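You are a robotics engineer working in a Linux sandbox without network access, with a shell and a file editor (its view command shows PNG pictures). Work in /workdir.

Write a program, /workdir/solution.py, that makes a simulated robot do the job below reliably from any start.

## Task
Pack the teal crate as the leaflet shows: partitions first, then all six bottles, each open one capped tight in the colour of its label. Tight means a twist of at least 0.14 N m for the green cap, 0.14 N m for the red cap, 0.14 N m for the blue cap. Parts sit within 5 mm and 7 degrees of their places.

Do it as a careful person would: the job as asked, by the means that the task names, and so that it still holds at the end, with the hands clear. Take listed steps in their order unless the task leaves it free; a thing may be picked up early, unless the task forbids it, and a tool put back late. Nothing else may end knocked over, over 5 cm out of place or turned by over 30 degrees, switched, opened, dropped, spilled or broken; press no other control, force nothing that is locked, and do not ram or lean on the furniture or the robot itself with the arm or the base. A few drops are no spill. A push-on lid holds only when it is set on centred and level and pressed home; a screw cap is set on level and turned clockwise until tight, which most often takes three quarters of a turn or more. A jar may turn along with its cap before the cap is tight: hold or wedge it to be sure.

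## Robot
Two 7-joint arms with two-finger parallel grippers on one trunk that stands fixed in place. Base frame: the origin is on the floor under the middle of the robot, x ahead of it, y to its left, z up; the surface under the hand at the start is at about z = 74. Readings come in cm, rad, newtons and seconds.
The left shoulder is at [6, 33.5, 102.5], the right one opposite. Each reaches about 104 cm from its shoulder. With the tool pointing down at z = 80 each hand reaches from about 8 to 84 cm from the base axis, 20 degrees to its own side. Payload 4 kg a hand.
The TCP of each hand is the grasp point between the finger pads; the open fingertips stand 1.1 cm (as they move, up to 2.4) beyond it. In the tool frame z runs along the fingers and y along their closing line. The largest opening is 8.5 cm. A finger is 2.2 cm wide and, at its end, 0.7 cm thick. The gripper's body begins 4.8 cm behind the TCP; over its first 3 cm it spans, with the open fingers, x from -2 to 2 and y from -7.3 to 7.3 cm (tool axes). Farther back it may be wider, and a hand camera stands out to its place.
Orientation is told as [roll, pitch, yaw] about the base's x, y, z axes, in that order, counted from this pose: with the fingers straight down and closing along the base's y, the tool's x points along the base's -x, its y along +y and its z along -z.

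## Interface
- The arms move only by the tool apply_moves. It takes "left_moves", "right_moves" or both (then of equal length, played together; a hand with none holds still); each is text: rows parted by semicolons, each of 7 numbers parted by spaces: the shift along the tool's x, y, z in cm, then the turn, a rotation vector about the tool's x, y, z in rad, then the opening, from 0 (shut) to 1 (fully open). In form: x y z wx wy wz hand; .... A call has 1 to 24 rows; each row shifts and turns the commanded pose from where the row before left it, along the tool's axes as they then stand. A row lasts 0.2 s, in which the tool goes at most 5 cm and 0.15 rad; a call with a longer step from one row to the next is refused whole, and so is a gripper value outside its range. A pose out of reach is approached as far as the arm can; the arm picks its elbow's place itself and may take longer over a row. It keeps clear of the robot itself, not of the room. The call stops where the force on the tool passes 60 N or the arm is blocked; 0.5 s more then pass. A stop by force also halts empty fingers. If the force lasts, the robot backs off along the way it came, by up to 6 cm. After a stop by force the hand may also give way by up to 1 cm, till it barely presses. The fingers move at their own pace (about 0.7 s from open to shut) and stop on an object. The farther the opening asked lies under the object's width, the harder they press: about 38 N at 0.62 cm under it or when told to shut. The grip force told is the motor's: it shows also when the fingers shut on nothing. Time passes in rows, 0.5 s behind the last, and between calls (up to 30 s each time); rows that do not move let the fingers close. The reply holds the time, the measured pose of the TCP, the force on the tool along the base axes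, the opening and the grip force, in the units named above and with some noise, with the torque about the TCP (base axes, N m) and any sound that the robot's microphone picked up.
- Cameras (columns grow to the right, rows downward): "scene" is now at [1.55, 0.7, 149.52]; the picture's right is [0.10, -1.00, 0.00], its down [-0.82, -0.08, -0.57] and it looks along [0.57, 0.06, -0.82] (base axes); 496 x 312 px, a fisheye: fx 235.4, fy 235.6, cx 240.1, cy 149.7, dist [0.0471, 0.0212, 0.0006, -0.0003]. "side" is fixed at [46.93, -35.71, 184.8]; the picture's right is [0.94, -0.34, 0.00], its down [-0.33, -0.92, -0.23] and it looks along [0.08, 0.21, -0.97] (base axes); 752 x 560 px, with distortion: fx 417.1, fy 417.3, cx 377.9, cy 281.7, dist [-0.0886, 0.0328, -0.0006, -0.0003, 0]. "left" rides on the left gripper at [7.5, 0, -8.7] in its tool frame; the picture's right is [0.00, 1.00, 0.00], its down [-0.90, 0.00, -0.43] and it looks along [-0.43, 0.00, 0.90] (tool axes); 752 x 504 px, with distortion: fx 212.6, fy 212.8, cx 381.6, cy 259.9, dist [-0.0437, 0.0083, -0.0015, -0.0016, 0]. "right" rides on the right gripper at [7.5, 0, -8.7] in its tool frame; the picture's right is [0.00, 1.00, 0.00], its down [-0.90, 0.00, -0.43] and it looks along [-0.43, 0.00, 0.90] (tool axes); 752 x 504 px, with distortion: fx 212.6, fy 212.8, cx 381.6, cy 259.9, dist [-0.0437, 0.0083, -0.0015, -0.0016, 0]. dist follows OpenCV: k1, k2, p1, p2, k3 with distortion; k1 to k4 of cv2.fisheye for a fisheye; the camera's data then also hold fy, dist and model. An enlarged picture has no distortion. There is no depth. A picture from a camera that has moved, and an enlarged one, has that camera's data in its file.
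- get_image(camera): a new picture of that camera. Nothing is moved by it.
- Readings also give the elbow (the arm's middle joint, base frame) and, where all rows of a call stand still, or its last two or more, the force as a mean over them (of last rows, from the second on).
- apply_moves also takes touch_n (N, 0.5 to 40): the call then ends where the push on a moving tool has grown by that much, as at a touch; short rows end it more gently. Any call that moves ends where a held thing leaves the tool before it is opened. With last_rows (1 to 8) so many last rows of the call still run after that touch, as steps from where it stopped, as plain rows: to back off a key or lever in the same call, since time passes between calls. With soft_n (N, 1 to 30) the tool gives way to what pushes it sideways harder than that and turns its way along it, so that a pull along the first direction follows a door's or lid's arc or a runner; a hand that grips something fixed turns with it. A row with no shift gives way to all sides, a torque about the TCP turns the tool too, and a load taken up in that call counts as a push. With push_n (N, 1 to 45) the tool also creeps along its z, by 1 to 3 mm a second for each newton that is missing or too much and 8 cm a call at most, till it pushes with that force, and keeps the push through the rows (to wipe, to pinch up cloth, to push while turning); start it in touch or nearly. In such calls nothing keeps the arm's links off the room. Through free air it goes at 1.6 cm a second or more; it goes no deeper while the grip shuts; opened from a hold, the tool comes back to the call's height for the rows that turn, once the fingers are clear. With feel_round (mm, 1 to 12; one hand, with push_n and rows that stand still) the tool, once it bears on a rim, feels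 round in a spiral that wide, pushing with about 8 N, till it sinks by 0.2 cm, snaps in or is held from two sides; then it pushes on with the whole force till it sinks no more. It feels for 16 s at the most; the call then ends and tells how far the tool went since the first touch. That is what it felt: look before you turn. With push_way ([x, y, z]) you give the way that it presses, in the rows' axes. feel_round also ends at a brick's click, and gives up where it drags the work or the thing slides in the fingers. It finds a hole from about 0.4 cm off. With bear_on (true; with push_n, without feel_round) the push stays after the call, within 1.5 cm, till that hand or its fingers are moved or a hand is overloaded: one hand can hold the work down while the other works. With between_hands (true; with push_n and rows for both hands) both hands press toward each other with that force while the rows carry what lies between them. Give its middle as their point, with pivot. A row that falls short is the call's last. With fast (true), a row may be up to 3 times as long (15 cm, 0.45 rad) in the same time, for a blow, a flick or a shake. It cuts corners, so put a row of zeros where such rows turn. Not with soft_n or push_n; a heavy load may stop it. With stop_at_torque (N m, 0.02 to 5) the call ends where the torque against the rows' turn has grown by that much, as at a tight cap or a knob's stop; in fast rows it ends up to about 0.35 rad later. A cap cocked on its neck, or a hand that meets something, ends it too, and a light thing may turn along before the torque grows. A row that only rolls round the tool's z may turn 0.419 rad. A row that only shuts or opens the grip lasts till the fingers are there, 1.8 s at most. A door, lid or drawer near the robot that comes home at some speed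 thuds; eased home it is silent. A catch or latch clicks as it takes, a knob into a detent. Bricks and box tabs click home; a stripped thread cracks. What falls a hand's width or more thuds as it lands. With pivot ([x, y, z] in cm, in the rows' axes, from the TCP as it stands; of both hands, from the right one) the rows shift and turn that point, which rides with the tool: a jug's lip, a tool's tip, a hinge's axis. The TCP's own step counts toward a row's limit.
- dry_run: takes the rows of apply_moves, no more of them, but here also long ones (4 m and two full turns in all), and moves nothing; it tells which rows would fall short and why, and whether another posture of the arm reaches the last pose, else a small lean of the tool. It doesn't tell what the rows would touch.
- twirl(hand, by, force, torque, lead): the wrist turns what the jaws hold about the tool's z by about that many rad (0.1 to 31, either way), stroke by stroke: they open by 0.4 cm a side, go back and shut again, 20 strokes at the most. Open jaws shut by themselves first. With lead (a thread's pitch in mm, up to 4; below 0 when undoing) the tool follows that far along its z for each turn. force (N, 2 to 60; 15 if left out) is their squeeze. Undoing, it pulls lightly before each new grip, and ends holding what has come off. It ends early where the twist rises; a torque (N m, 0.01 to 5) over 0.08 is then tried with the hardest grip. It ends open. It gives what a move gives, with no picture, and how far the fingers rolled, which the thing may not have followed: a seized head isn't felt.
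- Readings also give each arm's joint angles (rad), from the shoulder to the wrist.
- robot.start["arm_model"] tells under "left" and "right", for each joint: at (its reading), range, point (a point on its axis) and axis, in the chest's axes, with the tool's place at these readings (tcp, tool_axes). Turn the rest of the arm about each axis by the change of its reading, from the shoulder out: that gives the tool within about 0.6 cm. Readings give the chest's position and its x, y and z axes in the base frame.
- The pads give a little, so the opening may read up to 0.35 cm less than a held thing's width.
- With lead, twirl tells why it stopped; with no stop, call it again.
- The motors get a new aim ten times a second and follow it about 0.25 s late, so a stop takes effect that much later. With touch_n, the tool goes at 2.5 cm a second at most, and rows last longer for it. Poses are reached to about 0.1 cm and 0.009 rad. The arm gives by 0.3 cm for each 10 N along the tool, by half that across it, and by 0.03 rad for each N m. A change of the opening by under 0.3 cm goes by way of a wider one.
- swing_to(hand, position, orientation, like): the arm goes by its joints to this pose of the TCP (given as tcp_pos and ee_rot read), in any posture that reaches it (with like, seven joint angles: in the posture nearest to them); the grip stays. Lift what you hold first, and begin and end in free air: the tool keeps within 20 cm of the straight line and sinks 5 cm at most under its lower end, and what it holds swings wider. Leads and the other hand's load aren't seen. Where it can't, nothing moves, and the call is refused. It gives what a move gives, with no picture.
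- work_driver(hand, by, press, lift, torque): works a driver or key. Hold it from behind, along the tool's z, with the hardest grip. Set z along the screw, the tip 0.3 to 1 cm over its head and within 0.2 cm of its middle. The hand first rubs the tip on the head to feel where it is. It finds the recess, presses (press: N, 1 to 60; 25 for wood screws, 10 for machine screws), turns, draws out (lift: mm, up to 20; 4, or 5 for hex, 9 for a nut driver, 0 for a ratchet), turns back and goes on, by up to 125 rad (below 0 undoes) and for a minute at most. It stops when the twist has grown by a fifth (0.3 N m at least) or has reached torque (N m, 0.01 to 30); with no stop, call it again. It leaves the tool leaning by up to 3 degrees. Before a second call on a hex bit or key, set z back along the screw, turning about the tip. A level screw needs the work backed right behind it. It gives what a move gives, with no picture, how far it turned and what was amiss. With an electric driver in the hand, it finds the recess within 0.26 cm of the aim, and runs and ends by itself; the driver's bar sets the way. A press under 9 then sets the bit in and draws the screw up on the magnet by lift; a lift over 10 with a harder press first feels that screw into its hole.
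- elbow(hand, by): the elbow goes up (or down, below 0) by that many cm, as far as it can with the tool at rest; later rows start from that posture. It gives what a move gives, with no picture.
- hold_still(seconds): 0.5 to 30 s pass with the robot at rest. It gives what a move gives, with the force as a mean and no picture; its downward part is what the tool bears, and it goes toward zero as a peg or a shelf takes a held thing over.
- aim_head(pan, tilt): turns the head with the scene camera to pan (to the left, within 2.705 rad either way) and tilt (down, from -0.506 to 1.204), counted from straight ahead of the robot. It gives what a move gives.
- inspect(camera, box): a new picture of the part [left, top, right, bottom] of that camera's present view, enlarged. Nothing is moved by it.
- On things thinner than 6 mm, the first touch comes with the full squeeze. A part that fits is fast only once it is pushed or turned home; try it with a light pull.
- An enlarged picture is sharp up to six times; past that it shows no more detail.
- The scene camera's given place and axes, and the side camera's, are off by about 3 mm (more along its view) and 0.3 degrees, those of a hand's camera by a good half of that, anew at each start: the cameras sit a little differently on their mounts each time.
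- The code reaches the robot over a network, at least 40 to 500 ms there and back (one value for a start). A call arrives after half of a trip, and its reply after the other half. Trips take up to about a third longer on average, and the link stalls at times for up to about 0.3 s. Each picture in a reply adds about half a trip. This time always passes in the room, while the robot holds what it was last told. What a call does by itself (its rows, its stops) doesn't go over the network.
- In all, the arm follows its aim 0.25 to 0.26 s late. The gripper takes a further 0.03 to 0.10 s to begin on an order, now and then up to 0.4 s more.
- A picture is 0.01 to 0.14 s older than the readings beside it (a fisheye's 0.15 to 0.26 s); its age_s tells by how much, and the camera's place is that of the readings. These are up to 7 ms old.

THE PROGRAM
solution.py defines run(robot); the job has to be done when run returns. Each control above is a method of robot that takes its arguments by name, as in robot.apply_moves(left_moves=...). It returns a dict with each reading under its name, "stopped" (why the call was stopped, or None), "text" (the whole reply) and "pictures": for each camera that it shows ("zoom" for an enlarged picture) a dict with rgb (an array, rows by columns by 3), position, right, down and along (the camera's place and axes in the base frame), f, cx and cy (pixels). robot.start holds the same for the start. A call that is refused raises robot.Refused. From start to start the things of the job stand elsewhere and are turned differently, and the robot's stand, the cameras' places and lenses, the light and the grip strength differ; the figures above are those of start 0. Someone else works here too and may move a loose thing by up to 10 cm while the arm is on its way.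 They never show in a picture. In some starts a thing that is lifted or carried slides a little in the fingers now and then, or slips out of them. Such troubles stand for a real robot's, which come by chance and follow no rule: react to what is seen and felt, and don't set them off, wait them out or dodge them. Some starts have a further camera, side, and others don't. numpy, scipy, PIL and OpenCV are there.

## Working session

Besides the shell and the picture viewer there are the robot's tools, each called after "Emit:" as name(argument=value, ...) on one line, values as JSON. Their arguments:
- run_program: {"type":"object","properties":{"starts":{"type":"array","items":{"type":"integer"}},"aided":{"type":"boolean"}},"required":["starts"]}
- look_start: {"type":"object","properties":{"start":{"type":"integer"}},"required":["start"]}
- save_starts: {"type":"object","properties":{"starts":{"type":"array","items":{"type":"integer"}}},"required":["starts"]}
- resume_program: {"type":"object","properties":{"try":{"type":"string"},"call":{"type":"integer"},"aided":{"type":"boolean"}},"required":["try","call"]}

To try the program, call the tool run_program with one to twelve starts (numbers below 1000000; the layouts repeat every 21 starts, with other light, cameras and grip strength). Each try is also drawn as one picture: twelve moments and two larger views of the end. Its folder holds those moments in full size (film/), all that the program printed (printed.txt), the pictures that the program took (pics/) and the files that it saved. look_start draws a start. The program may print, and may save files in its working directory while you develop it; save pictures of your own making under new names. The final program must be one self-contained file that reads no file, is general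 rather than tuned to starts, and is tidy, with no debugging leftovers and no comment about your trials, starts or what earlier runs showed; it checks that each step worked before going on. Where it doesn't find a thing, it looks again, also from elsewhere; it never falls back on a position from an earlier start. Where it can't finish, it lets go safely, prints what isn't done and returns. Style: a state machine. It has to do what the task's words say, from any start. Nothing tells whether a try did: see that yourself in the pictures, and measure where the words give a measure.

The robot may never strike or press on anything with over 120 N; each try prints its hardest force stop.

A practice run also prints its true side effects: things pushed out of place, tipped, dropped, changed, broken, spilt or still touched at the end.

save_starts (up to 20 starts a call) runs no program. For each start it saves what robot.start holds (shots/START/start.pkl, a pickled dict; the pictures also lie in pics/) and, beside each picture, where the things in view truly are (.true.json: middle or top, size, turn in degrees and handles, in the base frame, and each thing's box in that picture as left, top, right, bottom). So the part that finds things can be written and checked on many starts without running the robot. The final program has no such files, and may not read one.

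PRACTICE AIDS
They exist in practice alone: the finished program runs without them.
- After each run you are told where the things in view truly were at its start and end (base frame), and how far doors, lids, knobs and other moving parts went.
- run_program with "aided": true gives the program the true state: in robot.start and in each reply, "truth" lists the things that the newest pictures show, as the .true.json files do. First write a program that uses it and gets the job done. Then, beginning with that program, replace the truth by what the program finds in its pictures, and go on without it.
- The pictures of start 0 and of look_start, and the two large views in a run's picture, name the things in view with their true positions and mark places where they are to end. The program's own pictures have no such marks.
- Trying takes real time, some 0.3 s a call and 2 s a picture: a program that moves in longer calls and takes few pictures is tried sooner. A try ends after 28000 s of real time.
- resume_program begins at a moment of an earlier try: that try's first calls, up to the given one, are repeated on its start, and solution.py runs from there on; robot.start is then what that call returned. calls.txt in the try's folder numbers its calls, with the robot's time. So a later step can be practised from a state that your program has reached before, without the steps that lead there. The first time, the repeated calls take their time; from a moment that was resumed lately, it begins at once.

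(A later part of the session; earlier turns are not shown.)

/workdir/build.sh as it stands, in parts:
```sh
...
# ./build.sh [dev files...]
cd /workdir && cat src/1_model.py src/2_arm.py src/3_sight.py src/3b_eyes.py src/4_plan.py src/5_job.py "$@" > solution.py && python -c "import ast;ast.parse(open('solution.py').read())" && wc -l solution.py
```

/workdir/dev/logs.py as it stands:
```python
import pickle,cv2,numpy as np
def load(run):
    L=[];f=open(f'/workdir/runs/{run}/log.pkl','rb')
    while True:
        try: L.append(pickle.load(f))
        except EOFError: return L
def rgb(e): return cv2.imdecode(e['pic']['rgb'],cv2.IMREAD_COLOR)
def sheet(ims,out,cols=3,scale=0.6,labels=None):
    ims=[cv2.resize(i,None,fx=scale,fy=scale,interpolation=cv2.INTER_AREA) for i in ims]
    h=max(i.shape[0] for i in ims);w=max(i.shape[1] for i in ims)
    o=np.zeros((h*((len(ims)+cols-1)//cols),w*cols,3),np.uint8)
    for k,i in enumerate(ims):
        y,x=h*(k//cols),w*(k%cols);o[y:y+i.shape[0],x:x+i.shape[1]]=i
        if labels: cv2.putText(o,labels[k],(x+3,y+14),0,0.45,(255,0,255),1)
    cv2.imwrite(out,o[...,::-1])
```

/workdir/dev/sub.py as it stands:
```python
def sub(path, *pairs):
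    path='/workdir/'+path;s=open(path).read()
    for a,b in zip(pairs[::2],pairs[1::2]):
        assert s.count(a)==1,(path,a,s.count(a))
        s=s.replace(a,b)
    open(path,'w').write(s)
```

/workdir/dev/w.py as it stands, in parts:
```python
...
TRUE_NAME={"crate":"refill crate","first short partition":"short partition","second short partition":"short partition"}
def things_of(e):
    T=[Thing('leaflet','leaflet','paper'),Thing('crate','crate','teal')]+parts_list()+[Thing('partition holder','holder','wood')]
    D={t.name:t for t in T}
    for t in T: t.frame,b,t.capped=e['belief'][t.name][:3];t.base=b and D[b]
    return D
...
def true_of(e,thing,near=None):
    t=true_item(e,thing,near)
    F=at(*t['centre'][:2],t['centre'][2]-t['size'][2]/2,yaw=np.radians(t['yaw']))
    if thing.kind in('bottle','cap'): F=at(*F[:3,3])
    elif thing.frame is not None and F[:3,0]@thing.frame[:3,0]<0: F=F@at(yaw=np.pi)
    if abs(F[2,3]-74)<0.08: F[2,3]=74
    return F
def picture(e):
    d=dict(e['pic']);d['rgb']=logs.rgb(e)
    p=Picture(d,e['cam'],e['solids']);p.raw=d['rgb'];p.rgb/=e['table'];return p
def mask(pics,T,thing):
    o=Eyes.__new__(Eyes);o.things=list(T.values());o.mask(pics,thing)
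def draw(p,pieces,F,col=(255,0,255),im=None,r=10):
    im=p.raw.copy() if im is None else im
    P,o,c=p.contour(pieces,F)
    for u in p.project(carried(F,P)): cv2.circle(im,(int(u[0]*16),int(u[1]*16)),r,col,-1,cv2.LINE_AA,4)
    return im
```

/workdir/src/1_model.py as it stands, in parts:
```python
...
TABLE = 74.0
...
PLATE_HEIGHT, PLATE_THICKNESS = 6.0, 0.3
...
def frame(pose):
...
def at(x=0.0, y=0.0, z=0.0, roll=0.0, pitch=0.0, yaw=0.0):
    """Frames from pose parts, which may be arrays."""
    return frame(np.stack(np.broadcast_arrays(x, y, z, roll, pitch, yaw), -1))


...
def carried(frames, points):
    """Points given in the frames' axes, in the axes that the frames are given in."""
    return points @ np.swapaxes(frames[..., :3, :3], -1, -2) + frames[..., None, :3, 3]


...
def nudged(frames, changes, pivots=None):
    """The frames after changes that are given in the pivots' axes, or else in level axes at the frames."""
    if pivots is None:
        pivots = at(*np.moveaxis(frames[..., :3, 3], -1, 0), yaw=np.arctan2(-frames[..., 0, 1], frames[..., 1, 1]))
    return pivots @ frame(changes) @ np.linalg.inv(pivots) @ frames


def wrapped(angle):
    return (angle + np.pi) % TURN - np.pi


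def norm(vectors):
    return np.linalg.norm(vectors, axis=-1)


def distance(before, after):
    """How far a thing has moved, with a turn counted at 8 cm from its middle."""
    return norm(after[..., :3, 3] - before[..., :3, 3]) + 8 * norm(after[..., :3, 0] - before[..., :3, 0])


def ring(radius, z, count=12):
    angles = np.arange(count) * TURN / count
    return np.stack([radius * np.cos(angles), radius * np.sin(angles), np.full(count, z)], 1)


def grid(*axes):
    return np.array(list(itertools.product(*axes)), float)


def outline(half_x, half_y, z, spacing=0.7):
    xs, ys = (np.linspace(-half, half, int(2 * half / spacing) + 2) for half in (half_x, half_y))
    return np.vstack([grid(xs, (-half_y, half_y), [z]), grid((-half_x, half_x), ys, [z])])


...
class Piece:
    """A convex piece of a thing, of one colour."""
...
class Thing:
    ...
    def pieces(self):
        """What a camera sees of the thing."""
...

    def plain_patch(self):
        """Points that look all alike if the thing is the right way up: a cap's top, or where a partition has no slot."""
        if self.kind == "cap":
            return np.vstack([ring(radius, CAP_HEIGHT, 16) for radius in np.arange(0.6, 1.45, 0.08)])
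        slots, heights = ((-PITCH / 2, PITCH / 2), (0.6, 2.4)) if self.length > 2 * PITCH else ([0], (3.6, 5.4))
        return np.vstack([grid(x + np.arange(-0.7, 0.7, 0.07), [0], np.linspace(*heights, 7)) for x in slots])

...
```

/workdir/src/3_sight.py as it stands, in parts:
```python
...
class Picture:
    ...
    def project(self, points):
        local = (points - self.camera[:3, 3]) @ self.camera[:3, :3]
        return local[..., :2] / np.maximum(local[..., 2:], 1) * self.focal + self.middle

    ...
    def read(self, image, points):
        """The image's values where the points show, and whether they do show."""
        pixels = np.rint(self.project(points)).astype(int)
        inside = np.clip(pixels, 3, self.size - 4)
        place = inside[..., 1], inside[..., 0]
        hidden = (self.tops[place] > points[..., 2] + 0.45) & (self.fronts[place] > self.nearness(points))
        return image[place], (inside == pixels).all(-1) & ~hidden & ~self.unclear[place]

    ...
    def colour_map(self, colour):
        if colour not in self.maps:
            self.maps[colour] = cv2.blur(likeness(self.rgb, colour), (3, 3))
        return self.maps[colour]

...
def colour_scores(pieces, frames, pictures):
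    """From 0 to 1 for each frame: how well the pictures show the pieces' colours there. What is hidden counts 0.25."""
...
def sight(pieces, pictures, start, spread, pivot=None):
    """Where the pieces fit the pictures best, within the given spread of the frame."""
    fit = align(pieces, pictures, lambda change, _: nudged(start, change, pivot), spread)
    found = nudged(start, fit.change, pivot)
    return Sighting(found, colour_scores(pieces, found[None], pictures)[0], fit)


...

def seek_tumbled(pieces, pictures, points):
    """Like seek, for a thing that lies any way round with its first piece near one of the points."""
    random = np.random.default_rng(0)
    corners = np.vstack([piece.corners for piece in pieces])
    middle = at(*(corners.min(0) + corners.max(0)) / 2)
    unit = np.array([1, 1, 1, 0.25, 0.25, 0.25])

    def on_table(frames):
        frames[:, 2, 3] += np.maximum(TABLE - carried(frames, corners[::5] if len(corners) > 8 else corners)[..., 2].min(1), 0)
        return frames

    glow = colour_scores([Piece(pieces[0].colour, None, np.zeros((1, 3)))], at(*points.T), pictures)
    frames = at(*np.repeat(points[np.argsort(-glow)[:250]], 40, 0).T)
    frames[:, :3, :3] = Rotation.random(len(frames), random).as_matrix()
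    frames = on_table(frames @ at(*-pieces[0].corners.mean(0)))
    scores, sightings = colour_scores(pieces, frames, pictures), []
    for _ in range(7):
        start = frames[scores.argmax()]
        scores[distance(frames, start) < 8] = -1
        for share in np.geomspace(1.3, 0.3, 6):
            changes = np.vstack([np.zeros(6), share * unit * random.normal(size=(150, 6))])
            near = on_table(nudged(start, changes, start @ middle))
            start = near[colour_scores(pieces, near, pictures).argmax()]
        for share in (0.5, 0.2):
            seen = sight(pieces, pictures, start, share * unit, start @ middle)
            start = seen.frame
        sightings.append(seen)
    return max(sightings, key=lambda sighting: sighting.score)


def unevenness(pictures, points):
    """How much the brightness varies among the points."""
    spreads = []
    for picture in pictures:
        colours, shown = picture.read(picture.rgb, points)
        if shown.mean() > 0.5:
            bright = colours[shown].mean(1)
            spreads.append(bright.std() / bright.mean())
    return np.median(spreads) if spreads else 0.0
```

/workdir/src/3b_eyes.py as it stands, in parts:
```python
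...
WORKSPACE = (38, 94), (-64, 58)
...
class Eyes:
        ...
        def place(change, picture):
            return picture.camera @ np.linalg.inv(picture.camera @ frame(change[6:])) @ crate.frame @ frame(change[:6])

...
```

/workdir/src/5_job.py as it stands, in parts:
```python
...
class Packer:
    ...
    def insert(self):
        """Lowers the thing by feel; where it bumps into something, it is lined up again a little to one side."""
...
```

View /workdir/tmp/f_partition.png

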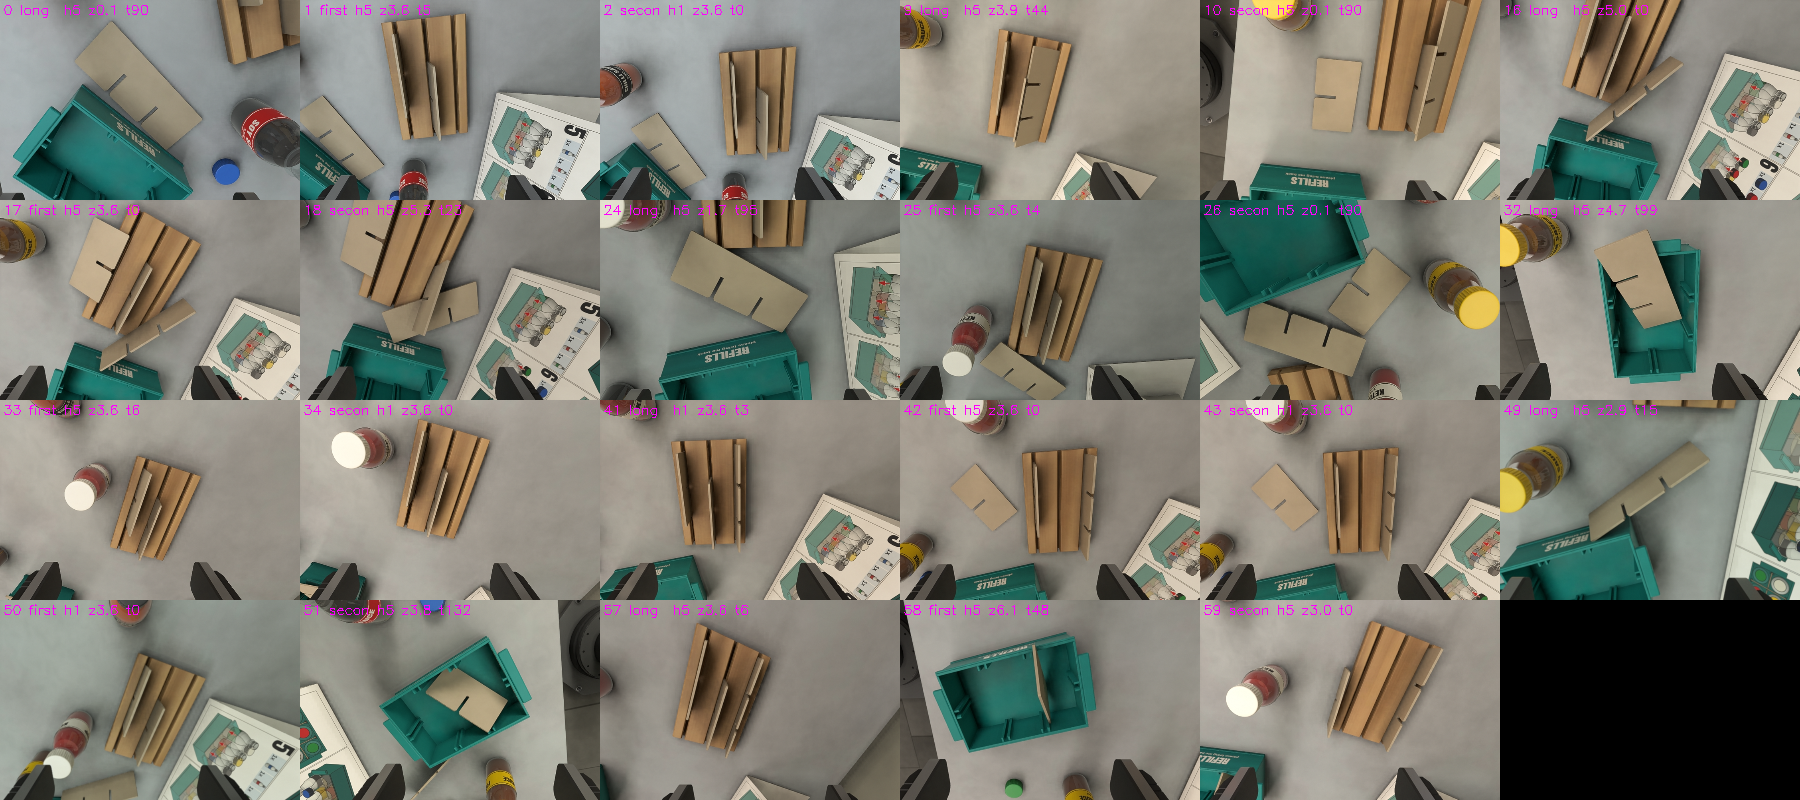

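```bash
cd /workdir; for d in runs/01[0-9]_*; do [ -f $d/log.txt ] && grep -H -B6 "TROUBLE" $d/log.txt | grep -E "TROUBLE|stop:|sound|\] real" | cut -c1-200; done | grep -v "does not get tight" | grep -E -B3 "slipped|left the|get through" | head -150
```

```text
runs/018_start0/log.txt-  216.8 c99 carry [first short partition] real 299
runs/018_start0/log.txt-   stop: 103 stopped in row 10 (left hand): the held thing left the tool; the commanded pose is now the measured one
runs/018_start0/log.txt-   sound: ['heard: thud']
runs/018_start0/log.txt:   TROUBLE the left hand did not get through: stopped in row 10 (left hand): the held thing left the tool; the commanded pose is now the measured one
--
runs/018_start1/log.txt:   TROUBLE the hand cannot bring it to its place
runs/018_start1/log.txt-  602.4 c329 lift [vinegar bottle] real 888
runs/018_start1/log.txt-  606.1 c332 carry [vinegar bottle] real 894
runs/018_start1/log.txt:   TROUBLE it slipped out of the fingers
--
runs/018_start4/log.txt:   TROUBLE the ketchup bottle is not where it was
runs/019_start63/log.txt-  401.6 c194 carry [fish sauce bottle] real 647
runs/019_start63/log.txt-  405.8 c198 carry [fish sauce bottle] real 660
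runs/019_start63/log.txt:   TROUBLE it slipped out of the fingers
--
runs/019_start64/log.txt-  322.4 c142 approach [ketchup bottle] real 531
runs/019_start64/log.txt:   TROUBLE the ketchup bottle is not where it was
runs/019_start64/log.txt-  765.6 c389 carry [green cap] real 1268
runs/019_start64/log.txt-   stop: 393 stopped in row 12 (right hand): the held thing left the tool; the commanded pose is now the measured one
runs/019_start64/log.txt-   sound: ['heard: thud']
runs/019_start64/log.txt:   TROUBLE the right hand did not get through: stopped in row 12 (right hand): the held thing left the tool; the commanded pose is now the measured one
--
runs/019_start65/log.txt:   TROUBLE the cooking oil bottle is not where it was
runs/019_start67/log.txt-  159.6 c58 lift [long partition] real 249
runs/019_start67/log.txt-  163.2 c60 carry [long partition] real 253
runs/019_start67/log.txt:   TROUBLE it slipped out of the fingers
--
runs/019_start72/log.txt-  523.9 c288 grasp [ketchup bottle] real 895
runs/019_start72/log.txt:   TROUBLE the ketchup bottle is not where it was
runs/019_start72/log.txt- 1177.7 c709 carry [blue cap] real 2029
runs/019_start72/log.txt-   stop: 713 stopped in row 10 (right hand): the held thing left the tool; the commanded pose is now the measured one
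runs/019_start72/log.txt:   TROUBLE the right hand did not get through: stopped in row 10 (right hand): the held thing left the tool; the commanded pose is now the measured one
```

```bash
cd /workdir; (OMP_NUM_THREADS=1 timeout 550 python dev/b_fallen.py cap 0 > tmp/a.txt 2>&1; OMP_NUM_THREADS=1 timeout 550 python dev/b_fallen.py bottle 0 >> tmp/a.txt 2>&1 ) &  (OMP_NUM_THREADS=1 timeout 550 python dev/b_fallen.py cap 1 > tmp/b.txt 2>&1;  OMP_NUM_THREADS=1 timeout 550 python dev/b_fallen.py bottle 1 >> tmp/b.txt 2>&1); wait; cat tmp/a.txt tmp/b.txt | sort -n
```

```text
 3 ketch z 7.7 tilt   0 | far 0.12=0.51*0.23 err  6.0 t  74 | near 0.28=0.67*0.41 err 0.08 t   0 un 0.00 0.00 cpu 2+2
 4 fish  z 5.6 tilt  63 | far 0.36=0.65*0.55 err  0.3 t  61 | near 0.43=0.81*0.53 err 0.16 t  62 un 0.00 0.00 cpu 2+2
 5 chill z 7.7 tilt   0 | far 0.30=0.45*0.68 err  0.3 t   1 | near 0.29=0.61*0.47 err 0.19 t   0 un 0.00 0.00 cpu 2+2
 6 green z 1.3 tilt 180 | far 0.33=0.47*0.71 err  2.0 t  57 | near 0.22=0.71*0.30 err 0.21 t 128 un 0.61 0.30 cpu 1+1
 7 red c z 0.8 tilt   0 | far 0.39=0.84*0.47 err 17.4 t  77 | near 0.37=0.97*0.39 err 0.15 t  50 un 0.09 0.08 cpu 1+1
 8 blue  z 0.8 tilt   0 | far 0.46=0.71*0.64 err  0.4 t 178 | near 0.36=0.96*0.37 err 0.11 t  50 un 0.07 0.06 cpu 1+1
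11 ketch z 7.5 tilt   0 | far 0.42=0.73*0.57 err  0.2 t   1 | near 0.25=0.70*0.35 err 0.11 t   1 un 0.00 0.00 cpu 2+2
12 chill z 7.2 tilt   0 | far 0.43=0.66*0.65 err  0.1 t   0 | near 0.29=0.63*0.46 err 0.07 t   0 un 0.00 0.00 cpu 2+2
13 green z 1.3 tilt   0 | far 0.69=0.86*0.81 err  0.3 t 112 | near 0.32=0.92*0.35 err 0.12 t  53 un 0.11 0.13 cpu 1+1
14 red c z 1.3 tilt   0 | far 0.26=0.83*0.32 err 15.4 t 130 | near 0.40=0.97*0.41 err 0.23 t  47 un 0.11 0.11 cpu 1+1
15 blue  z 0.8 tilt   0 | far 0.66=0.88*0.75 err  0.9 t 166 | near 0.80=0.97*0.83 err 0.04 t   1 un 0.02 0.06 cpu 1+1
19 ketch z 7.2 tilt   0 | far 0.40=0.67*0.60 err  0.2 t   1 | near 0.24=0.66*0.36 err 0.10 t   0 un 0.00 0.00 cpu 2+2
20 chill z 7.2 tilt   0 | far 0.39=0.64*0.61 err  0.3 t   2 | near 0.29=0.57*0.50 err 0.12 t   0 un 0.00 0.00 cpu 2+2
21 green z 0.8 tilt   0 | far 0.69=0.81*0.85 err  0.3 t 165 | near 0.37=0.96*0.38 err 0.24 t  45 un 0.09 0.06 cpu 1+1
22 red c z 1.3 tilt   0 | far 0.75=0.86*0.87 err  0.5 t  71 | near 0.68=0.97*0.71 err 0.04 t   0 un 0.03 0.08 cpu 1+1
23 blue  z 0.8 tilt 180 | far 0.69=0.82*0.84 err  0.2 t  12 | near 0.35=0.95*0.37 err 0.28 t  40 un 0.49 0.23 cpu 1+1
27 ketch z 7.7 tilt   0 | far 0.38=0.68*0.56 err  0.4 t   0 | near 0.30=0.63*0.47 err 0.09 t   0 un 0.00 0.00 cpu 2+2
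28 fish  z 7.5 tilt   0 | far 0.54=0.80*0.67 err  0.3 t   0 | near 0.37=0.73*0.50 err 0.10 t   0 un 0.00 0.00 cpu 2+2
29 chill z 2.3 tilt  90 | far 0.37=0.72*0.51 err  0.2 t  89 | near 0.34=0.80*0.42 err 0.12 t  88 un 0.00 0.00 cpu 2+2
30 green z 0.8 tilt 180 | far 0.56=0.78*0.71 err  1.4 t 115 | near 0.51=0.85*0.60 err 0.13 t 175 un 0.50 0.44 cpu 1+1
31 red c z 1.3 tilt 180 | far 0.73=0.90*0.81 err  0.1 t 105 | near 0.33=0.94*0.35 err 0.32 t 137 un 0.22 0.60 cpu 1+1
35 ketch z 7.2 tilt   0 | far 0.38=0.79*0.48 err  0.3 t   1 | near 0.13=0.58*0.22 err 1.52 t 180 un 0.00 0.00 cpu 2+2
36 fish  z 7.2 tilt  42 | far 0.39=0.57*0.68 err  0.2 t  42 | near 0.49=0.79*0.62 err 0.10 t  41 un 0.00 0.00 cpu 2+2
37 chill z 2.3 tilt  90 | far 0.22=0.45*0.49 err  0.2 t  91 | near 0.41=0.83*0.49 err 0.16 t  88 un 0.00 0.00 cpu 2+2
38 green z 0.8 tilt   0 | far 0.76=0.89*0.86 err  0.3 t 177 | near 0.37=0.95*0.39 err 0.15 t  29 un 0.06 0.07 cpu 1+1
39 red c z 0.8 tilt 180 | far 0.40=0.85*0.47 err 45.5 t 169 | near 0.35=0.93*0.38 err 0.36 t 137 un 0.24 0.47 cpu 1+1
40 blue  z 0.8 tilt 180 | far 0.69=0.86*0.81 err  0.2 t   4 | near 0.74=0.95*0.78 err 0.16 t   0 un 0.34 0.34 cpu 1+1
44 ketch z 7.3 tilt   6 | far 0.49=0.83*0.60 err  0.0 t   5 | near 0.27=0.71*0.38 err 0.03 t   6 un 0.00 0.00 cpu 2+2
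45 fish  z 7.2 tilt   0 | far 0.50=0.77*0.65 err  0.0 t   0 | near 0.33=0.70*0.47 err 0.07 t   0 un 0.00 0.00 cpu 2+2
46 chill z 2.3 tilt  90 | far 0.36=0.68*0.53 err  0.1 t  89 | near 0.34=0.75*0.46 err 0.08 t  88 un 0.00 0.00 cpu 2+2
47 green z 0.8 tilt 180 | far 0.72=0.84*0.86 err  0.1 t 153 | near 0.30=0.79*0.37 err 0.43 t  41 un 0.24 0.44 cpu 1+1
48 red c z 0.8 tilt   0 | far 0.36=0.90*0.40 err 30.1 t 155 | near 0.40=0.97*0.42 err 0.25 t 130 un 0.06 0.05 cpu 1+1
52 ketch z 2.3 tilt  90 | far 0.32=0.67*0.47 err  0.1 t  93 | near 0.40=0.87*0.46 err 0.10 t  89 un 0.00 0.00 cpu 2+2
53 fish  z 7.7 tilt   0 | far 0.45=0.65*0.69 err  0.1 t   1 | near 0.33=0.68*0.48 err 0.14 t   0 un 0.00 0.00 cpu 2+2
54 chill z 6.0 tilt  58 | far 0.34=0.57*0.59 err  0.1 t  58 | near 0.43=0.81*0.54 err 0.05 t  58 un 0.00 0.00 cpu 2+2
55 green z 7.5 tilt   1 | far 0.60=0.84*0.72 err  0.2 t  93 | near 0.41=0.95*0.43 err 0.32 t  16 un 0.03 0.11 cpu 1+1
56 blue  z 0.8 tilt   0 | far 0.79=0.92*0.86 err  0.2 t   9 | near 0.65=0.97*0.67 err 0.11 t   0 un 0.02 0.07 cpu 1+1
60 ketch z 7.2 tilt   0 | far 0.41=0.80*0.52 err  0.3 t   1 | near 0.21=0.69*0.31 err 0.16 t   0 un 0.00 0.00 cpu 2+2
61 fish  z 6.3 tilt  54 | far 0.42=0.72*0.59 err  0.4 t  52 | near 0.37=0.77*0.48 err 0.04 t  53 un 0.00 0.00 cpu 2+2
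62 chill z 7.7 tilt   0 | far 0.36=0.52*0.69 err  0.2 t   2 | near 0.27=0.64*0.43 err 0.10 t   1 un 0.00 0.00 cpu 2+2
63 green z 0.8 tilt   0 | far 0.66=0.88*0.76 err  0.3 t  91 | near 0.75=0.97*0.77 err 0.10 t 179 un 0.09 0.05 cpu 1+1
64 blue  z 0.8 tilt   0 | far 0.76=0.91*0.83 err  0.3 t   4 | near 0.73=0.97*0.76 err 0.05 t   1 un 0.02 0.07 cpu 1+1
```

```bash
cd /workdir; cat > tmp/a.py <<'EOF'
import sys;sys.path.insert(0,'/workdir/dev')
from w import *
E=pickle.load(open('/workdir/tmp/fallen.pkl','rb'))
ims=[]
for k in (59,2):
  for e in E[k]['near']:
    T=things_of(e);p=picture(e);H=true_of(e,T['partition holder'])
    xs=np.arange(-10,10,0.035);ys=np.arange(-7,7,0.035)
    P=carried(H,grid(xs,ys,[2.0]));u=p.project(P).reshape(len(xs),len(ys),2)
    im=cv2.remap(p.raw,np.float32(u),None,cv2.INTER_LINEAR)
    for y in np.arange(-7,7.1,1): cv2.line(im,(int((y+7)/0.035),0),(int((y+7)/0.035),15),(255,0,0),1)
    ims.append(im)
cv2.imwrite('/workdir/tmp/a.png',np.vstack([np.hstack(ims[:3]),np.hstack(ims[3:6])])[...,::-1])
EOF
python tmp/a.py
```

```text
(no output)
```

View /workdir/tmp/a.png

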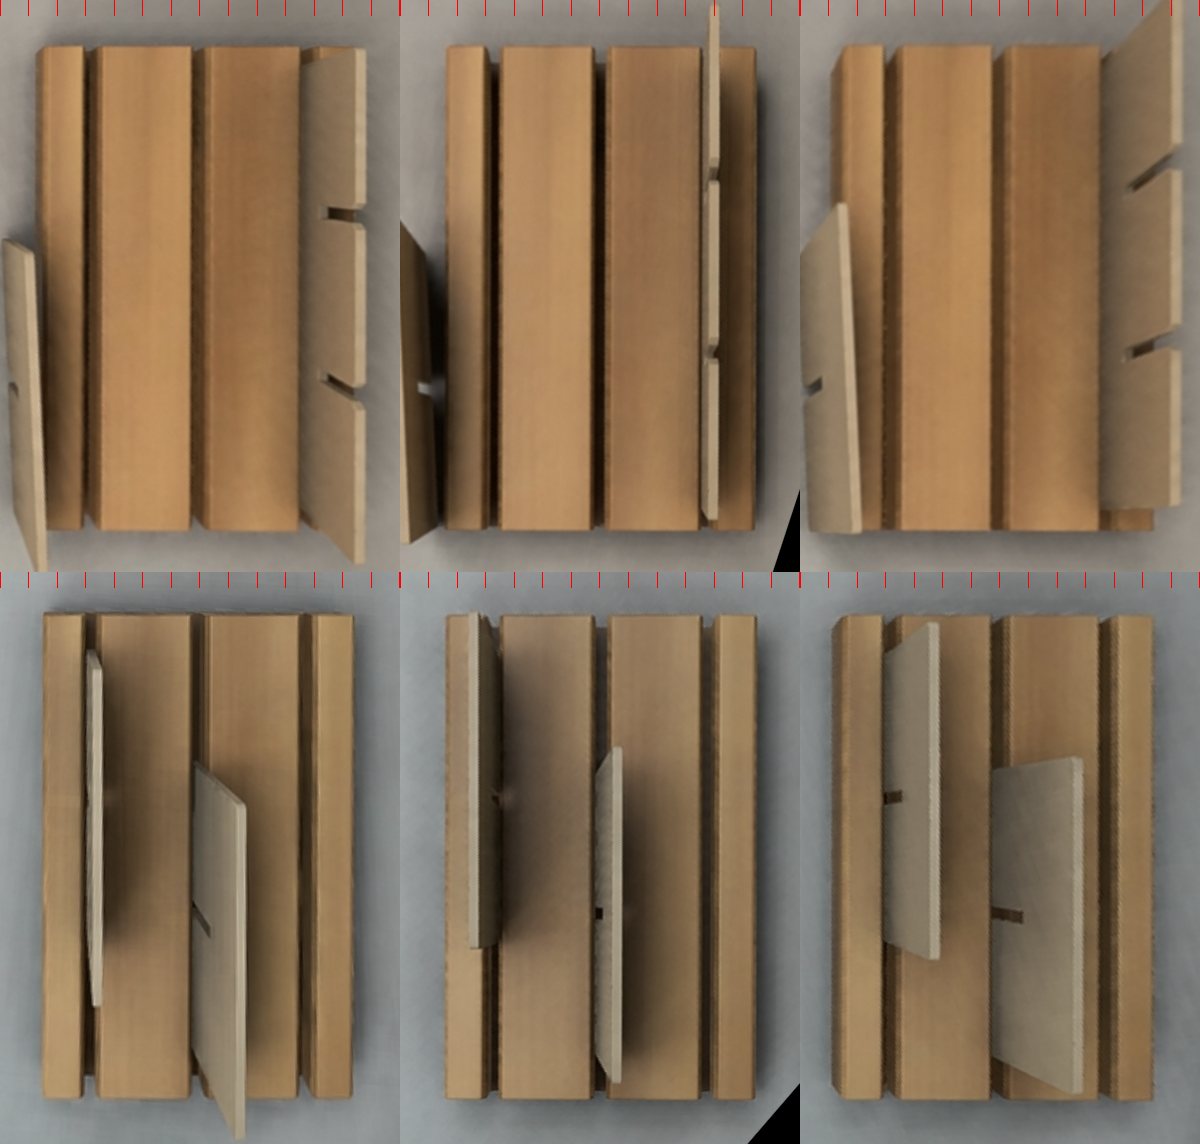

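```bash
cd /workdir; cat > tmp/a.py <<'EOF'
import sys;sys.path.insert(0,'/workdir/dev')
from w import *
E=pickle.load(open('/workdir/tmp/fallen.pkl','rb'))
B={**pickle.load(open('/workdir/tmp/b_fallen_partition0.pkl','rb')),**pickle.load(open('/workdir/tmp/b_fallen_partition1.pkl','rb'))}
rows=[]
for k in (0,9,18,24,32):
  c=E[k];row=[]
  print(k,[ (t['name'],t['centre'],t['tilt'],t['yaw']) for t in c['near'][-1]['seen'] if 'partition' in t['name']])
  for e in c['near'][:3]:
    T=things_of(e);th=T[c['name']];th.frame=th.base=None;p=picture(e);mask([p],T,th)
    im=draw(p,th.pieces(),B[k][1],r=30);m=np.uint8(255*p.colour_map('card'))[...,None].repeat(3,2);m[p.unclear]=(m[p.unclear]*(1,.5,.5)+(0,0,80))
    row+=[cv2.resize(im,(320,240)),cv2.resize(m,(320,240))]
  while len(row)<6: row.append(0*row[0])
  rows.append(np.hstack(row))
cv2.imwrite('/workdir/tmp/a.png',np.vstack(rows)[...,::-1])
EOF
python tmp/a.py
```

```text
0 [('long partition', [59.9, 5.7, 74.1], 90, -45.0), ('short partition', [67.6, 19.6, 77.6], 0, -70.0), ('short partition', [72.5, 17.1, 77.6], 0, -70.0), ('partition holder', [71.9, 19.0, 75.0], 0, -70.0)]
9 [('long partition', [67.3, 28.0, 77.9], 44, -78.0), ('short partition', [61.2, 29.3, 77.6], 0, -78.0), ('short partition', [65.5, 26.1, 77.6], 6, -78.0), ('partition holder', [65.3, 28.1, 75.0], 0, -78.0)]
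18 [('long partition', [73.8, 9.6, 75.9], 98, -155.0), ('short partition', [62.5, 19.5, 75.5], 116, -103.0), ('short partition', [72.1, 12.8, 79.3], 23, -101.0), ('partition holder', [69.0, 17.8, 75.0], 0, -103.0)]
24 [('long partition', [68.5, 1.7, 75.7], 95, -29.0), ('short partition', [65.8, 16.7, 77.6], 0, -89.0), ('short partition', [69.7, 12.8, 77.6], 0, -89.0), ('partition holder', [69.6, 14.8, 75.0], 0, -89.0)]
32 [('long partition', [59.2, 0.9, 78.7], 99, -68.0), ('short partition', [67.7, 31.4, 77.6], 0, -80.0), ('short partition', [72.1, 28.1, 77.6], 0, -80.0), ('partition holder', [71.8, 30.1, 75.0], 0, -80.0)]
```

View /workdir/tmp/a.png

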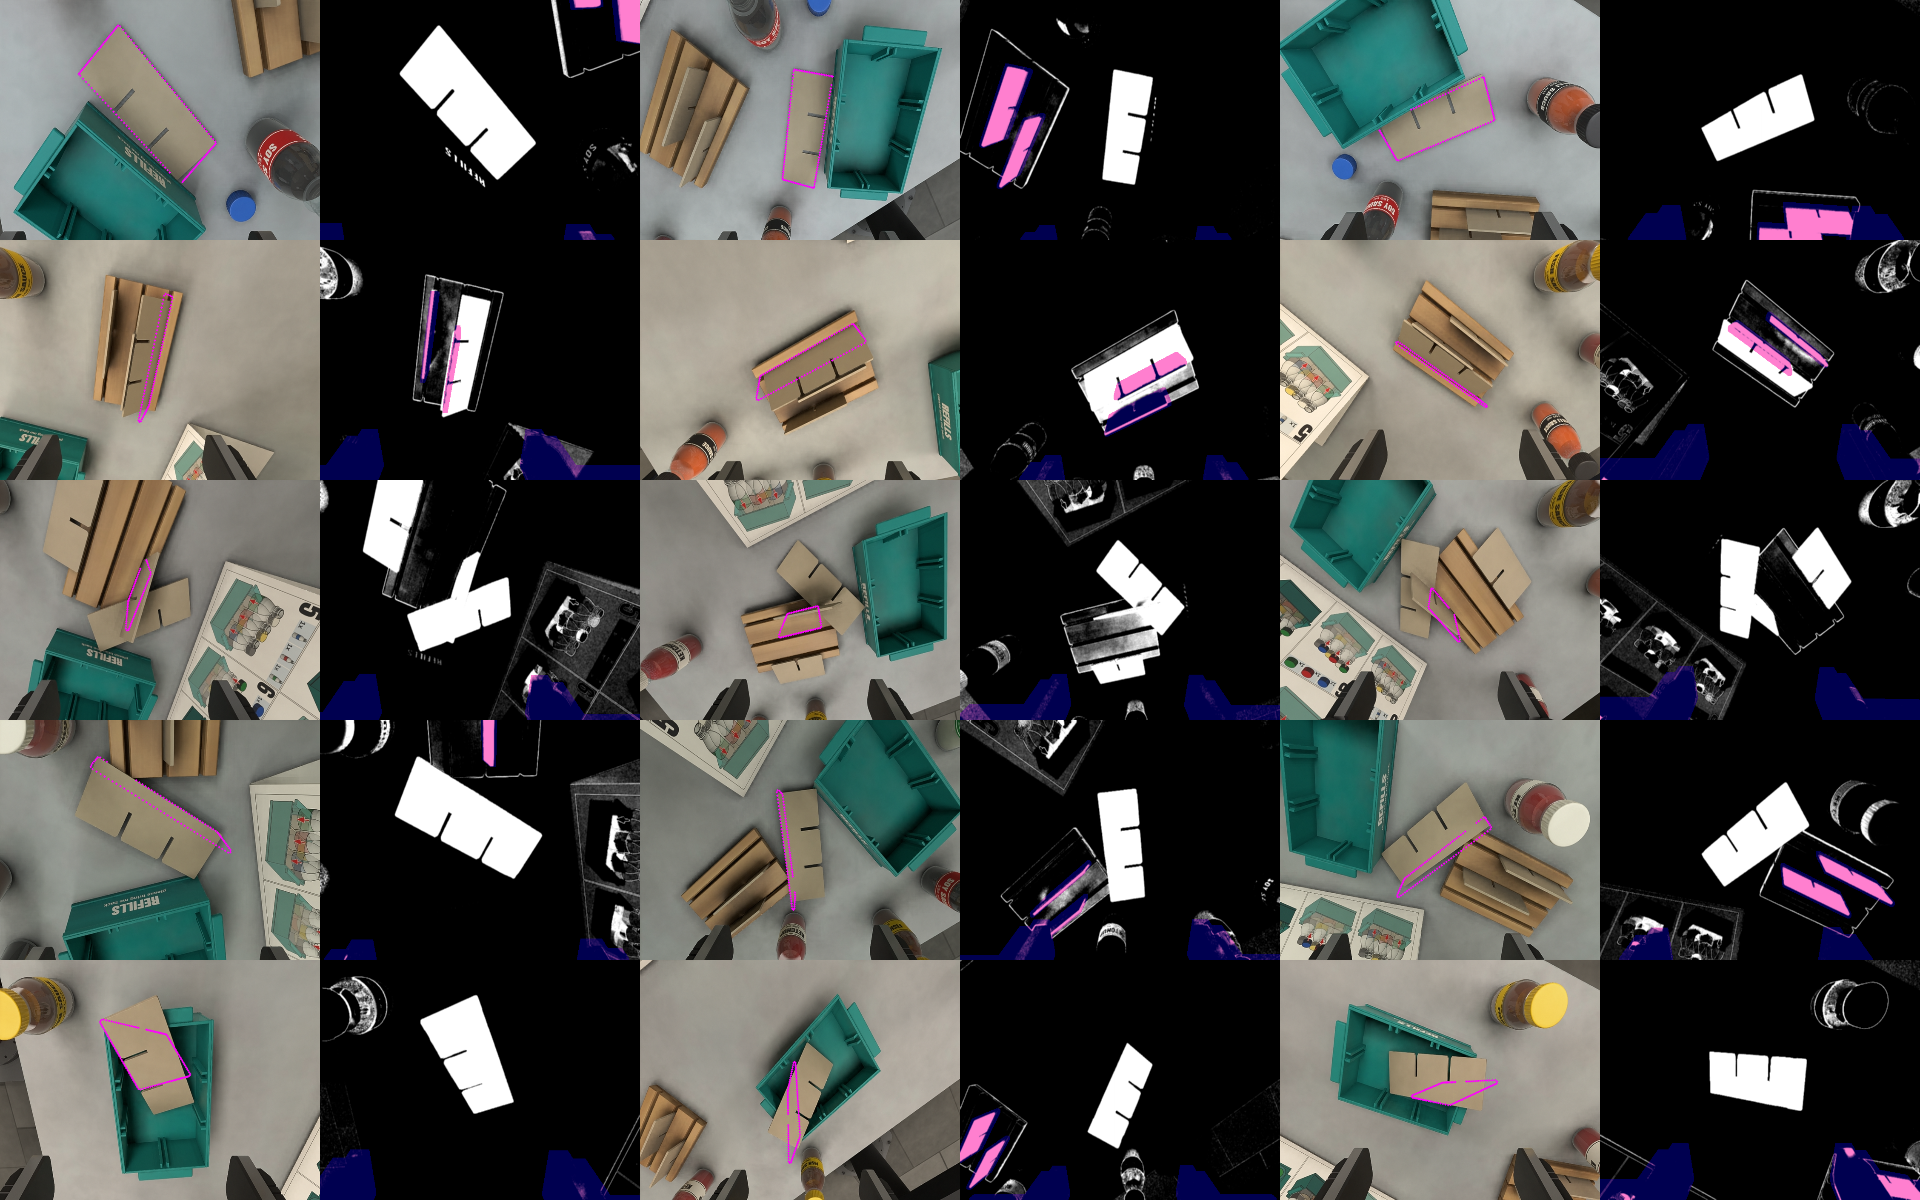

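```bash
cd /workdir; cat > tmp/e1.py <<'EOF'
import sys;sys.path.insert(0,'/workdir/dev')
from sub import sub
s=open('src/3_sight.py').read()
a=s.index('def seek_tumbled');b=s.index('def unevenness')
s=s[:a]+'''def seek_tumbled(thing, pictures, points):
    """Like seek, for a thing that lies any way round with its first piece near one of the points."""
    random, pieces = np.random.default_rng(0), thing.pieces()
    corners = np.vstack([piece.corners for piece in pieces])[::5 if thing.round else 1]
    around = [Piece(pieces[0].colour, None, thing.halo())]
    middle, unit = at(z=thing.height / 2), np.array([1, 1, 1, 0.25, 0.25, 0.25])

    def on_table(frames):
        frames[:, 2, 3] += np.maximum(TABLE - carried(frames, corners)[..., 2].min(1), 0)
        return frames

    def rate(frames):
        return colour_scores(pieces, frames, pictures) * (1 - 0.8 * colour_scores(around, frames, pictures))

    glow = colour_scores([Piece(pieces[0].colour, None, np.zeros((1, 3)))], at(*points.T), pictures)
    frames = at(*np.repeat(points[np.argsort(-glow - 0.1 * random.random(len(glow)))[:400]], 40, 0).T)
    frames[:, :3, :3] = Rotation.random(len(frames), random).as_matrix()
    frames = on_table(frames @ at(*-pieces[0].corners.mean(0)))
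    scores, sightings = rate(frames), []
    for _ in range(14):
        start = frames[scores.argmax()]
        scores[distance(frames, start) < 8] = -1
        for share in np.geomspace(1.3, 0.2, 9):
            changes = np.vstack([np.zeros(6), share * unit * random.normal(size=(150, 6))])
            near = on_table(nudged(start, changes, start @ middle))
            start = near[rate(near).argmax()]
        for start in (start, levelled(start @ middle) @ np.linalg.inv(middle)):
            for share in (0.5, 0.2):
                seen = sight(pieces, pictures, start, share * unit, start @ middle)
                start = seen.frame
            sightings.append(seen)
    return max(sightings, key=lambda sighting: sighting.score)


'''+s[b:]
open('src/3_sight.py','w').write(s)
sub('src/1_model.py','''def wrapped(angle):''','''def levelled(place):
    """The frame tipped about its origin until the axis that is nearest to upright is so."""
    axis = place[:3, abs(place[2, :3]).argmax()]
    result = place.copy()
    result[:3, :3] = Rotation.align_vectors([(0, 0, np.sign(axis[2]))], [axis])[0].as_matrix() @ place[:3, :3]
    return result


def wrapped(angle):''',
'''    def plain_patch(self):''','''    def halo(self):
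        """Points just outside its first piece."""
        if self.kind == "plate":
            return carried(at(z=PLATE_HEIGHT / 2, roll=np.pi / 2), outline(self.length / 2 + 0.7, 3.7, 0, 2.0))
        return ring(2.2, 0.8) if self.kind == "cap" else ring(3.0, 2.0)

    def plain_patch(self):''')
EOF
python tmp/e1.py; cat > dev/b_fallen.py <<'EOF'
import sys;sys.path.insert(0,'/workdir/dev')
from w import *
E=pickle.load(open('/workdir/tmp/fallen.pkl','rb'))
kind=sys.argv[1];part=int(sys.argv[2]);R={}
S=[(k,c) for k,c in enumerate(E) if c['name'].endswith(kind)]
if kind=='partition': S=[(k,c) for k,c in S if k in (0,9,10,16,17,18,24,26,32,42,49,51,58,59)]
for k,c in S[part::2]:
    e=c['near'][0];T=things_of(e);th=T[c['name']];th.frame=th.base=None;u=c['true']
    if k in (17,42): u=max([t for t in e['seen'] if t['name']==u['name']],key=lambda t:t['tilt'])
    if kind=='partition':
        others=[t for t in e['seen'] if t['name'].endswith('partition') and norm(np.subtract(t['centre'],u['centre']))>0.5]
        for o in T.values():
            if o.kind=='plate' and o is not th:
                t=next(t for t in others if t['name']==TRUE_NAME.get(o.name,o.name));others.remove(t);o.base=None
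                o.frame=at(*t['centre'],yaw=np.radians(t['yaw']))@at(roll=np.radians(t['tilt'])*(t['tilt']>60))@at(z=-3)
    far=[picture(x) for x in c['far']];near=[picture(x) for x in c['near']];mask(far+near,T,th);t0=time.process_time()
    pts=grid(*(np.arange(*s,1.3) for s in WORKSPACE),TABLE+np.arange(0.4,11,1.3))
    a=seek_tumbled(th,far,pts);mid=lambda F:carried(F,np.array([[0,0,th.height/2]]))[0];t1=time.process_time()
    r=3 if th.kind=='cap' else 7
    m=mid(a.frame) if norm(mid(a.frame)-u['centre'])<4 else np.array(u['centre'])
    b=seek_tumbled(th,near,m+grid(*[np.linspace(-r,r,17)]*3))
    tilt=lambda F:np.degrees(np.arccos(np.clip(F[2,2],-1,1)))
    un=[unevenness(near,carried(F,th.plain_patch())) for F in (b.frame,b.frame@at(z=th.height,roll=np.pi))] if th.kind!='bottle' else [0,0]
    print(f"{k:2d} {th.name[:5]} z{u['centre'][2]-74:4.1f} tilt {u['tilt']:3d} | far {a.score:.2f}={a.colour:.2f}*{a.fit.quality:.2f} err {norm(mid(a.frame)-u['centre']):4.1f} t {tilt(a.frame):3.0f} | near {b.score:.2f}={b.colour:.2f}*{b.fit.quality:.2f} err {norm(mid(b.frame)-u['centre']):4.2f} t {tilt(b.frame):3.0f} un {un[0]:.2f} {un[1]:.2f} cpu {t1-t0:.0f}+{time.process_time()-t1:.0f}",flush=True)
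    R[k]=(a.frame,b.frame)
pickle.dump(R,open(f'/workdir/tmp/b_fallen_{kind}{part}.pkl','wb'))
EOF
cat > dev/two.sh <<'EOF'
#!/bin/sh
# two.sh script args...: runs parts 0 and 1 side by side
s=$1; shift
OMP_NUM_THREADS=1 python $s "$@" 0 > /workdir/tmp/a.txt 2>&1 &
OMP_NUM_THREADS=1 python $s "$@" 1 > /workdir/tmp/b.txt 2>&1; wait
cat /workdir/tmp/a.txt /workdir/tmp/b.txt | sort -n
EOF
chmod +x dev/two.sh; dev/two.sh dev/b_fallen.py partition;  dev/two.sh dev/b_fallen.py cap
```

```text
 0 long  z 0.1 tilt  90 | far 0.37=0.71*0.53 err  1.5 t  94 | near 0.68=0.96*0.71 err 0.09 t  90 un 0.02 0.21 cpu 4+5
 9 long  z 3.9 tilt  44 | far 0.12=0.72*0.17 err 83.6 t 150 | near 0.57=0.87*0.66 err 0.15 t 133 un 0.40 0.03 cpu 4+4
10 secon z 0.1 tilt  90 | far 0.61=0.94*0.65 err  0.1 t  88 | near 0.72=0.98*0.73 err 0.08 t  91 un 0.17 0.01 cpu 3+4
16 long  z 5.0 tilt   0 | far 0.59=0.88*0.68 err  0.3 t 178 | near 0.76=0.98*0.78 err 0.10 t   0 un 0.08 0.22 cpu 4+4
17 first z 1.5 tilt 118 | far 0.63=0.95*0.66 err  0.1 t 120 | near 0.77=0.98*0.78 err 0.06 t 118 un 0.01 0.36 cpu 3+4
18 secon z 5.3 tilt  23 | far 0.41=0.79*0.52 err  0.2 t  25 | near 0.28=0.75*0.38 err 2.01 t  93 un 0.02 0.10 cpu 3+3
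24 long  z 1.7 tilt  95 | far 0.74=0.93*0.80 err  0.3 t  84 | near 0.71=0.97*0.73 err 0.08 t  86 un 0.36 0.02 cpu 4+5
26 secon z 0.1 tilt  90 | far 0.61=0.88*0.69 err  0.2 t  91 | near 0.71=0.98*0.72 err 0.02 t  90 un 0.01 0.17 cpu 3+4
32 long  z 4.7 tilt  99 | far 0.68=0.85*0.81 err  0.3 t  99 | near 0.65=0.97*0.67 err 0.11 t  98 un 0.02 0.37 cpu 4+4
42 first z 0.1 tilt  90 | far 0.61=0.94*0.65 err  0.1 t  91 | near 0.76=0.98*0.77 err 0.10 t  90 un 0.01 0.15 cpu 4+4
49 long  z 2.9 tilt  15 | far 0.57=0.82*0.69 err  0.4 t 165 | near 0.75=0.96*0.78 err 0.09 t  15 un 0.06 0.27 cpu 4+4
51 secon z 3.8 tilt 132 | far 0.57=0.82*0.70 err  0.2 t 134 | near 0.82=0.98*0.84 err 0.03 t 131 un 0.05 0.44 cpu 3+4
58 first z 6.1 tilt  48 | far 0.48=0.69*0.69 err  0.1 t  48 | near 0.42=0.64*0.67 err 0.14 t  47 un 0.27 0.06 cpu 3+3
59 secon z 3.0 tilt   0 | far 0.47=0.79*0.60 err  0.2 t 178 | near 0.55=0.74*0.75 err 0.10 t 180 un 0.23 0.12 cpu 3+3
 6 green z 1.3 tilt 180 | far 0.33=0.47*0.70 err  1.7 t  57 | near 0.34=0.66*0.52 err 0.07 t 179 un 0.46 0.50 cpu 2+3
 7 red c z 0.8 tilt   0 | far 0.80=0.91*0.88 err  0.1 t 178 | near 0.61=0.97*0.64 err 0.10 t   2 un 0.03 0.08 cpu 3+3
 8 blue  z 0.8 tilt   0 | far 0.47=0.72*0.65 err  0.4 t 177 | near 0.77=0.97*0.80 err 0.09 t   1 un 0.01 0.07 cpu 3+3
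13 green z 1.3 tilt   0 | far 0.68=0.79*0.87 err  0.1 t   1 | near 0.68=0.94*0.72 err 0.09 t   1 un 0.06 0.10 cpu 2+3
14 red c z 1.3 tilt   0 | far 0.83=0.93*0.90 err  0.2 t  18 | near 0.67=0.97*0.69 err 0.11 t   1 un 0.04 0.09 cpu 2+3
15 blue  z 0.8 tilt   0 | far 0.65=0.86*0.76 err  1.2 t 176 | near 0.80=0.97*0.83 err 0.04 t   1 un 0.02 0.06 cpu 2+3
21 green z 0.8 tilt   0 | far 0.73=0.83*0.88 err  0.2 t   2 | near 0.71=0.97*0.74 err 0.07 t   0 un 0.03 0.08 cpu 2+3
22 red c z 1.3 tilt   0 | far 0.80=0.89*0.90 err  0.2 t 148 | near 0.69=0.97*0.71 err 0.14 t 179 un 0.07 0.03 cpu 2+3
23 blue  z 0.8 tilt 180 | far 0.68=0.80*0.86 err  0.2 t   4 | near 0.54=0.93*0.57 err 0.03 t 179 un 0.38 0.40 cpu 2+2
30 green z 0.8 tilt 180 | far 0.63=0.81*0.78 err  1.3 t  47 | near 0.59=0.85*0.70 err 0.06 t 179 un 0.48 0.48 cpu 2+3
31 red c z 1.3 tilt 180 | far 0.79=0.91*0.88 err  0.2 t 163 | near 0.56=0.88*0.64 err 0.07 t 179 un 0.43 0.45 cpu 2+3
38 green z 0.8 tilt   0 | far 0.78=0.89*0.87 err  0.3 t 178 | near 0.73=0.97*0.76 err 0.10 t 179 un 0.07 0.03 cpu 2+3
39 red c z 0.8 tilt 180 | far 0.59=0.79*0.75 err  0.1 t 177 | near 0.55=0.88*0.63 err 0.08 t 178 un 0.39 0.36 cpu 2+2
40 blue  z 0.8 tilt 180 | far 0.70=0.86*0.81 err  0.2 t   2 | near 0.74=0.95*0.78 err 0.16 t   0 un 0.34 0.34 cpu 2+3
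47 green z 0.8 tilt 180 | far 0.74=0.89*0.84 err  0.1 t   1 | near 0.44=0.88*0.51 err 0.26 t   1 un 0.35 0.36 cpu 2+3
48 red c z 0.8 tilt   0 | far 0.74=0.89*0.83 err  0.1 t 178 | near 0.78=0.97*0.81 err 0.13 t   0 un 0.02 0.06 cpu 3+3
55 green z 7.5 tilt   1 | far 0.62=0.84*0.74 err  0.2 t 122 | near 0.65=0.97*0.67 err 0.17 t   1 un 0.03 0.12 cpu 3+2
56 blue  z 0.8 tilt   0 | far 0.79=0.91*0.87 err  0.2 t   3 | near 0.65=0.97*0.67 err 0.11 t   0 un 0.02 0.07 cpu 2+3
63 green z 0.8 tilt   0 | far 0.75=0.83*0.90 err  0.4 t   1 | near 0.75=0.97*0.78 err 0.06 t   1 un 0.05 0.08 cpu 2+3
64 blue  z 0.8 tilt   0 | far 0.79=0.95*0.83 err  0.3 t   1 | near 0.74=0.97*0.76 err 0.05 t   0 un 0.03 0.07 cpu 2+3
```

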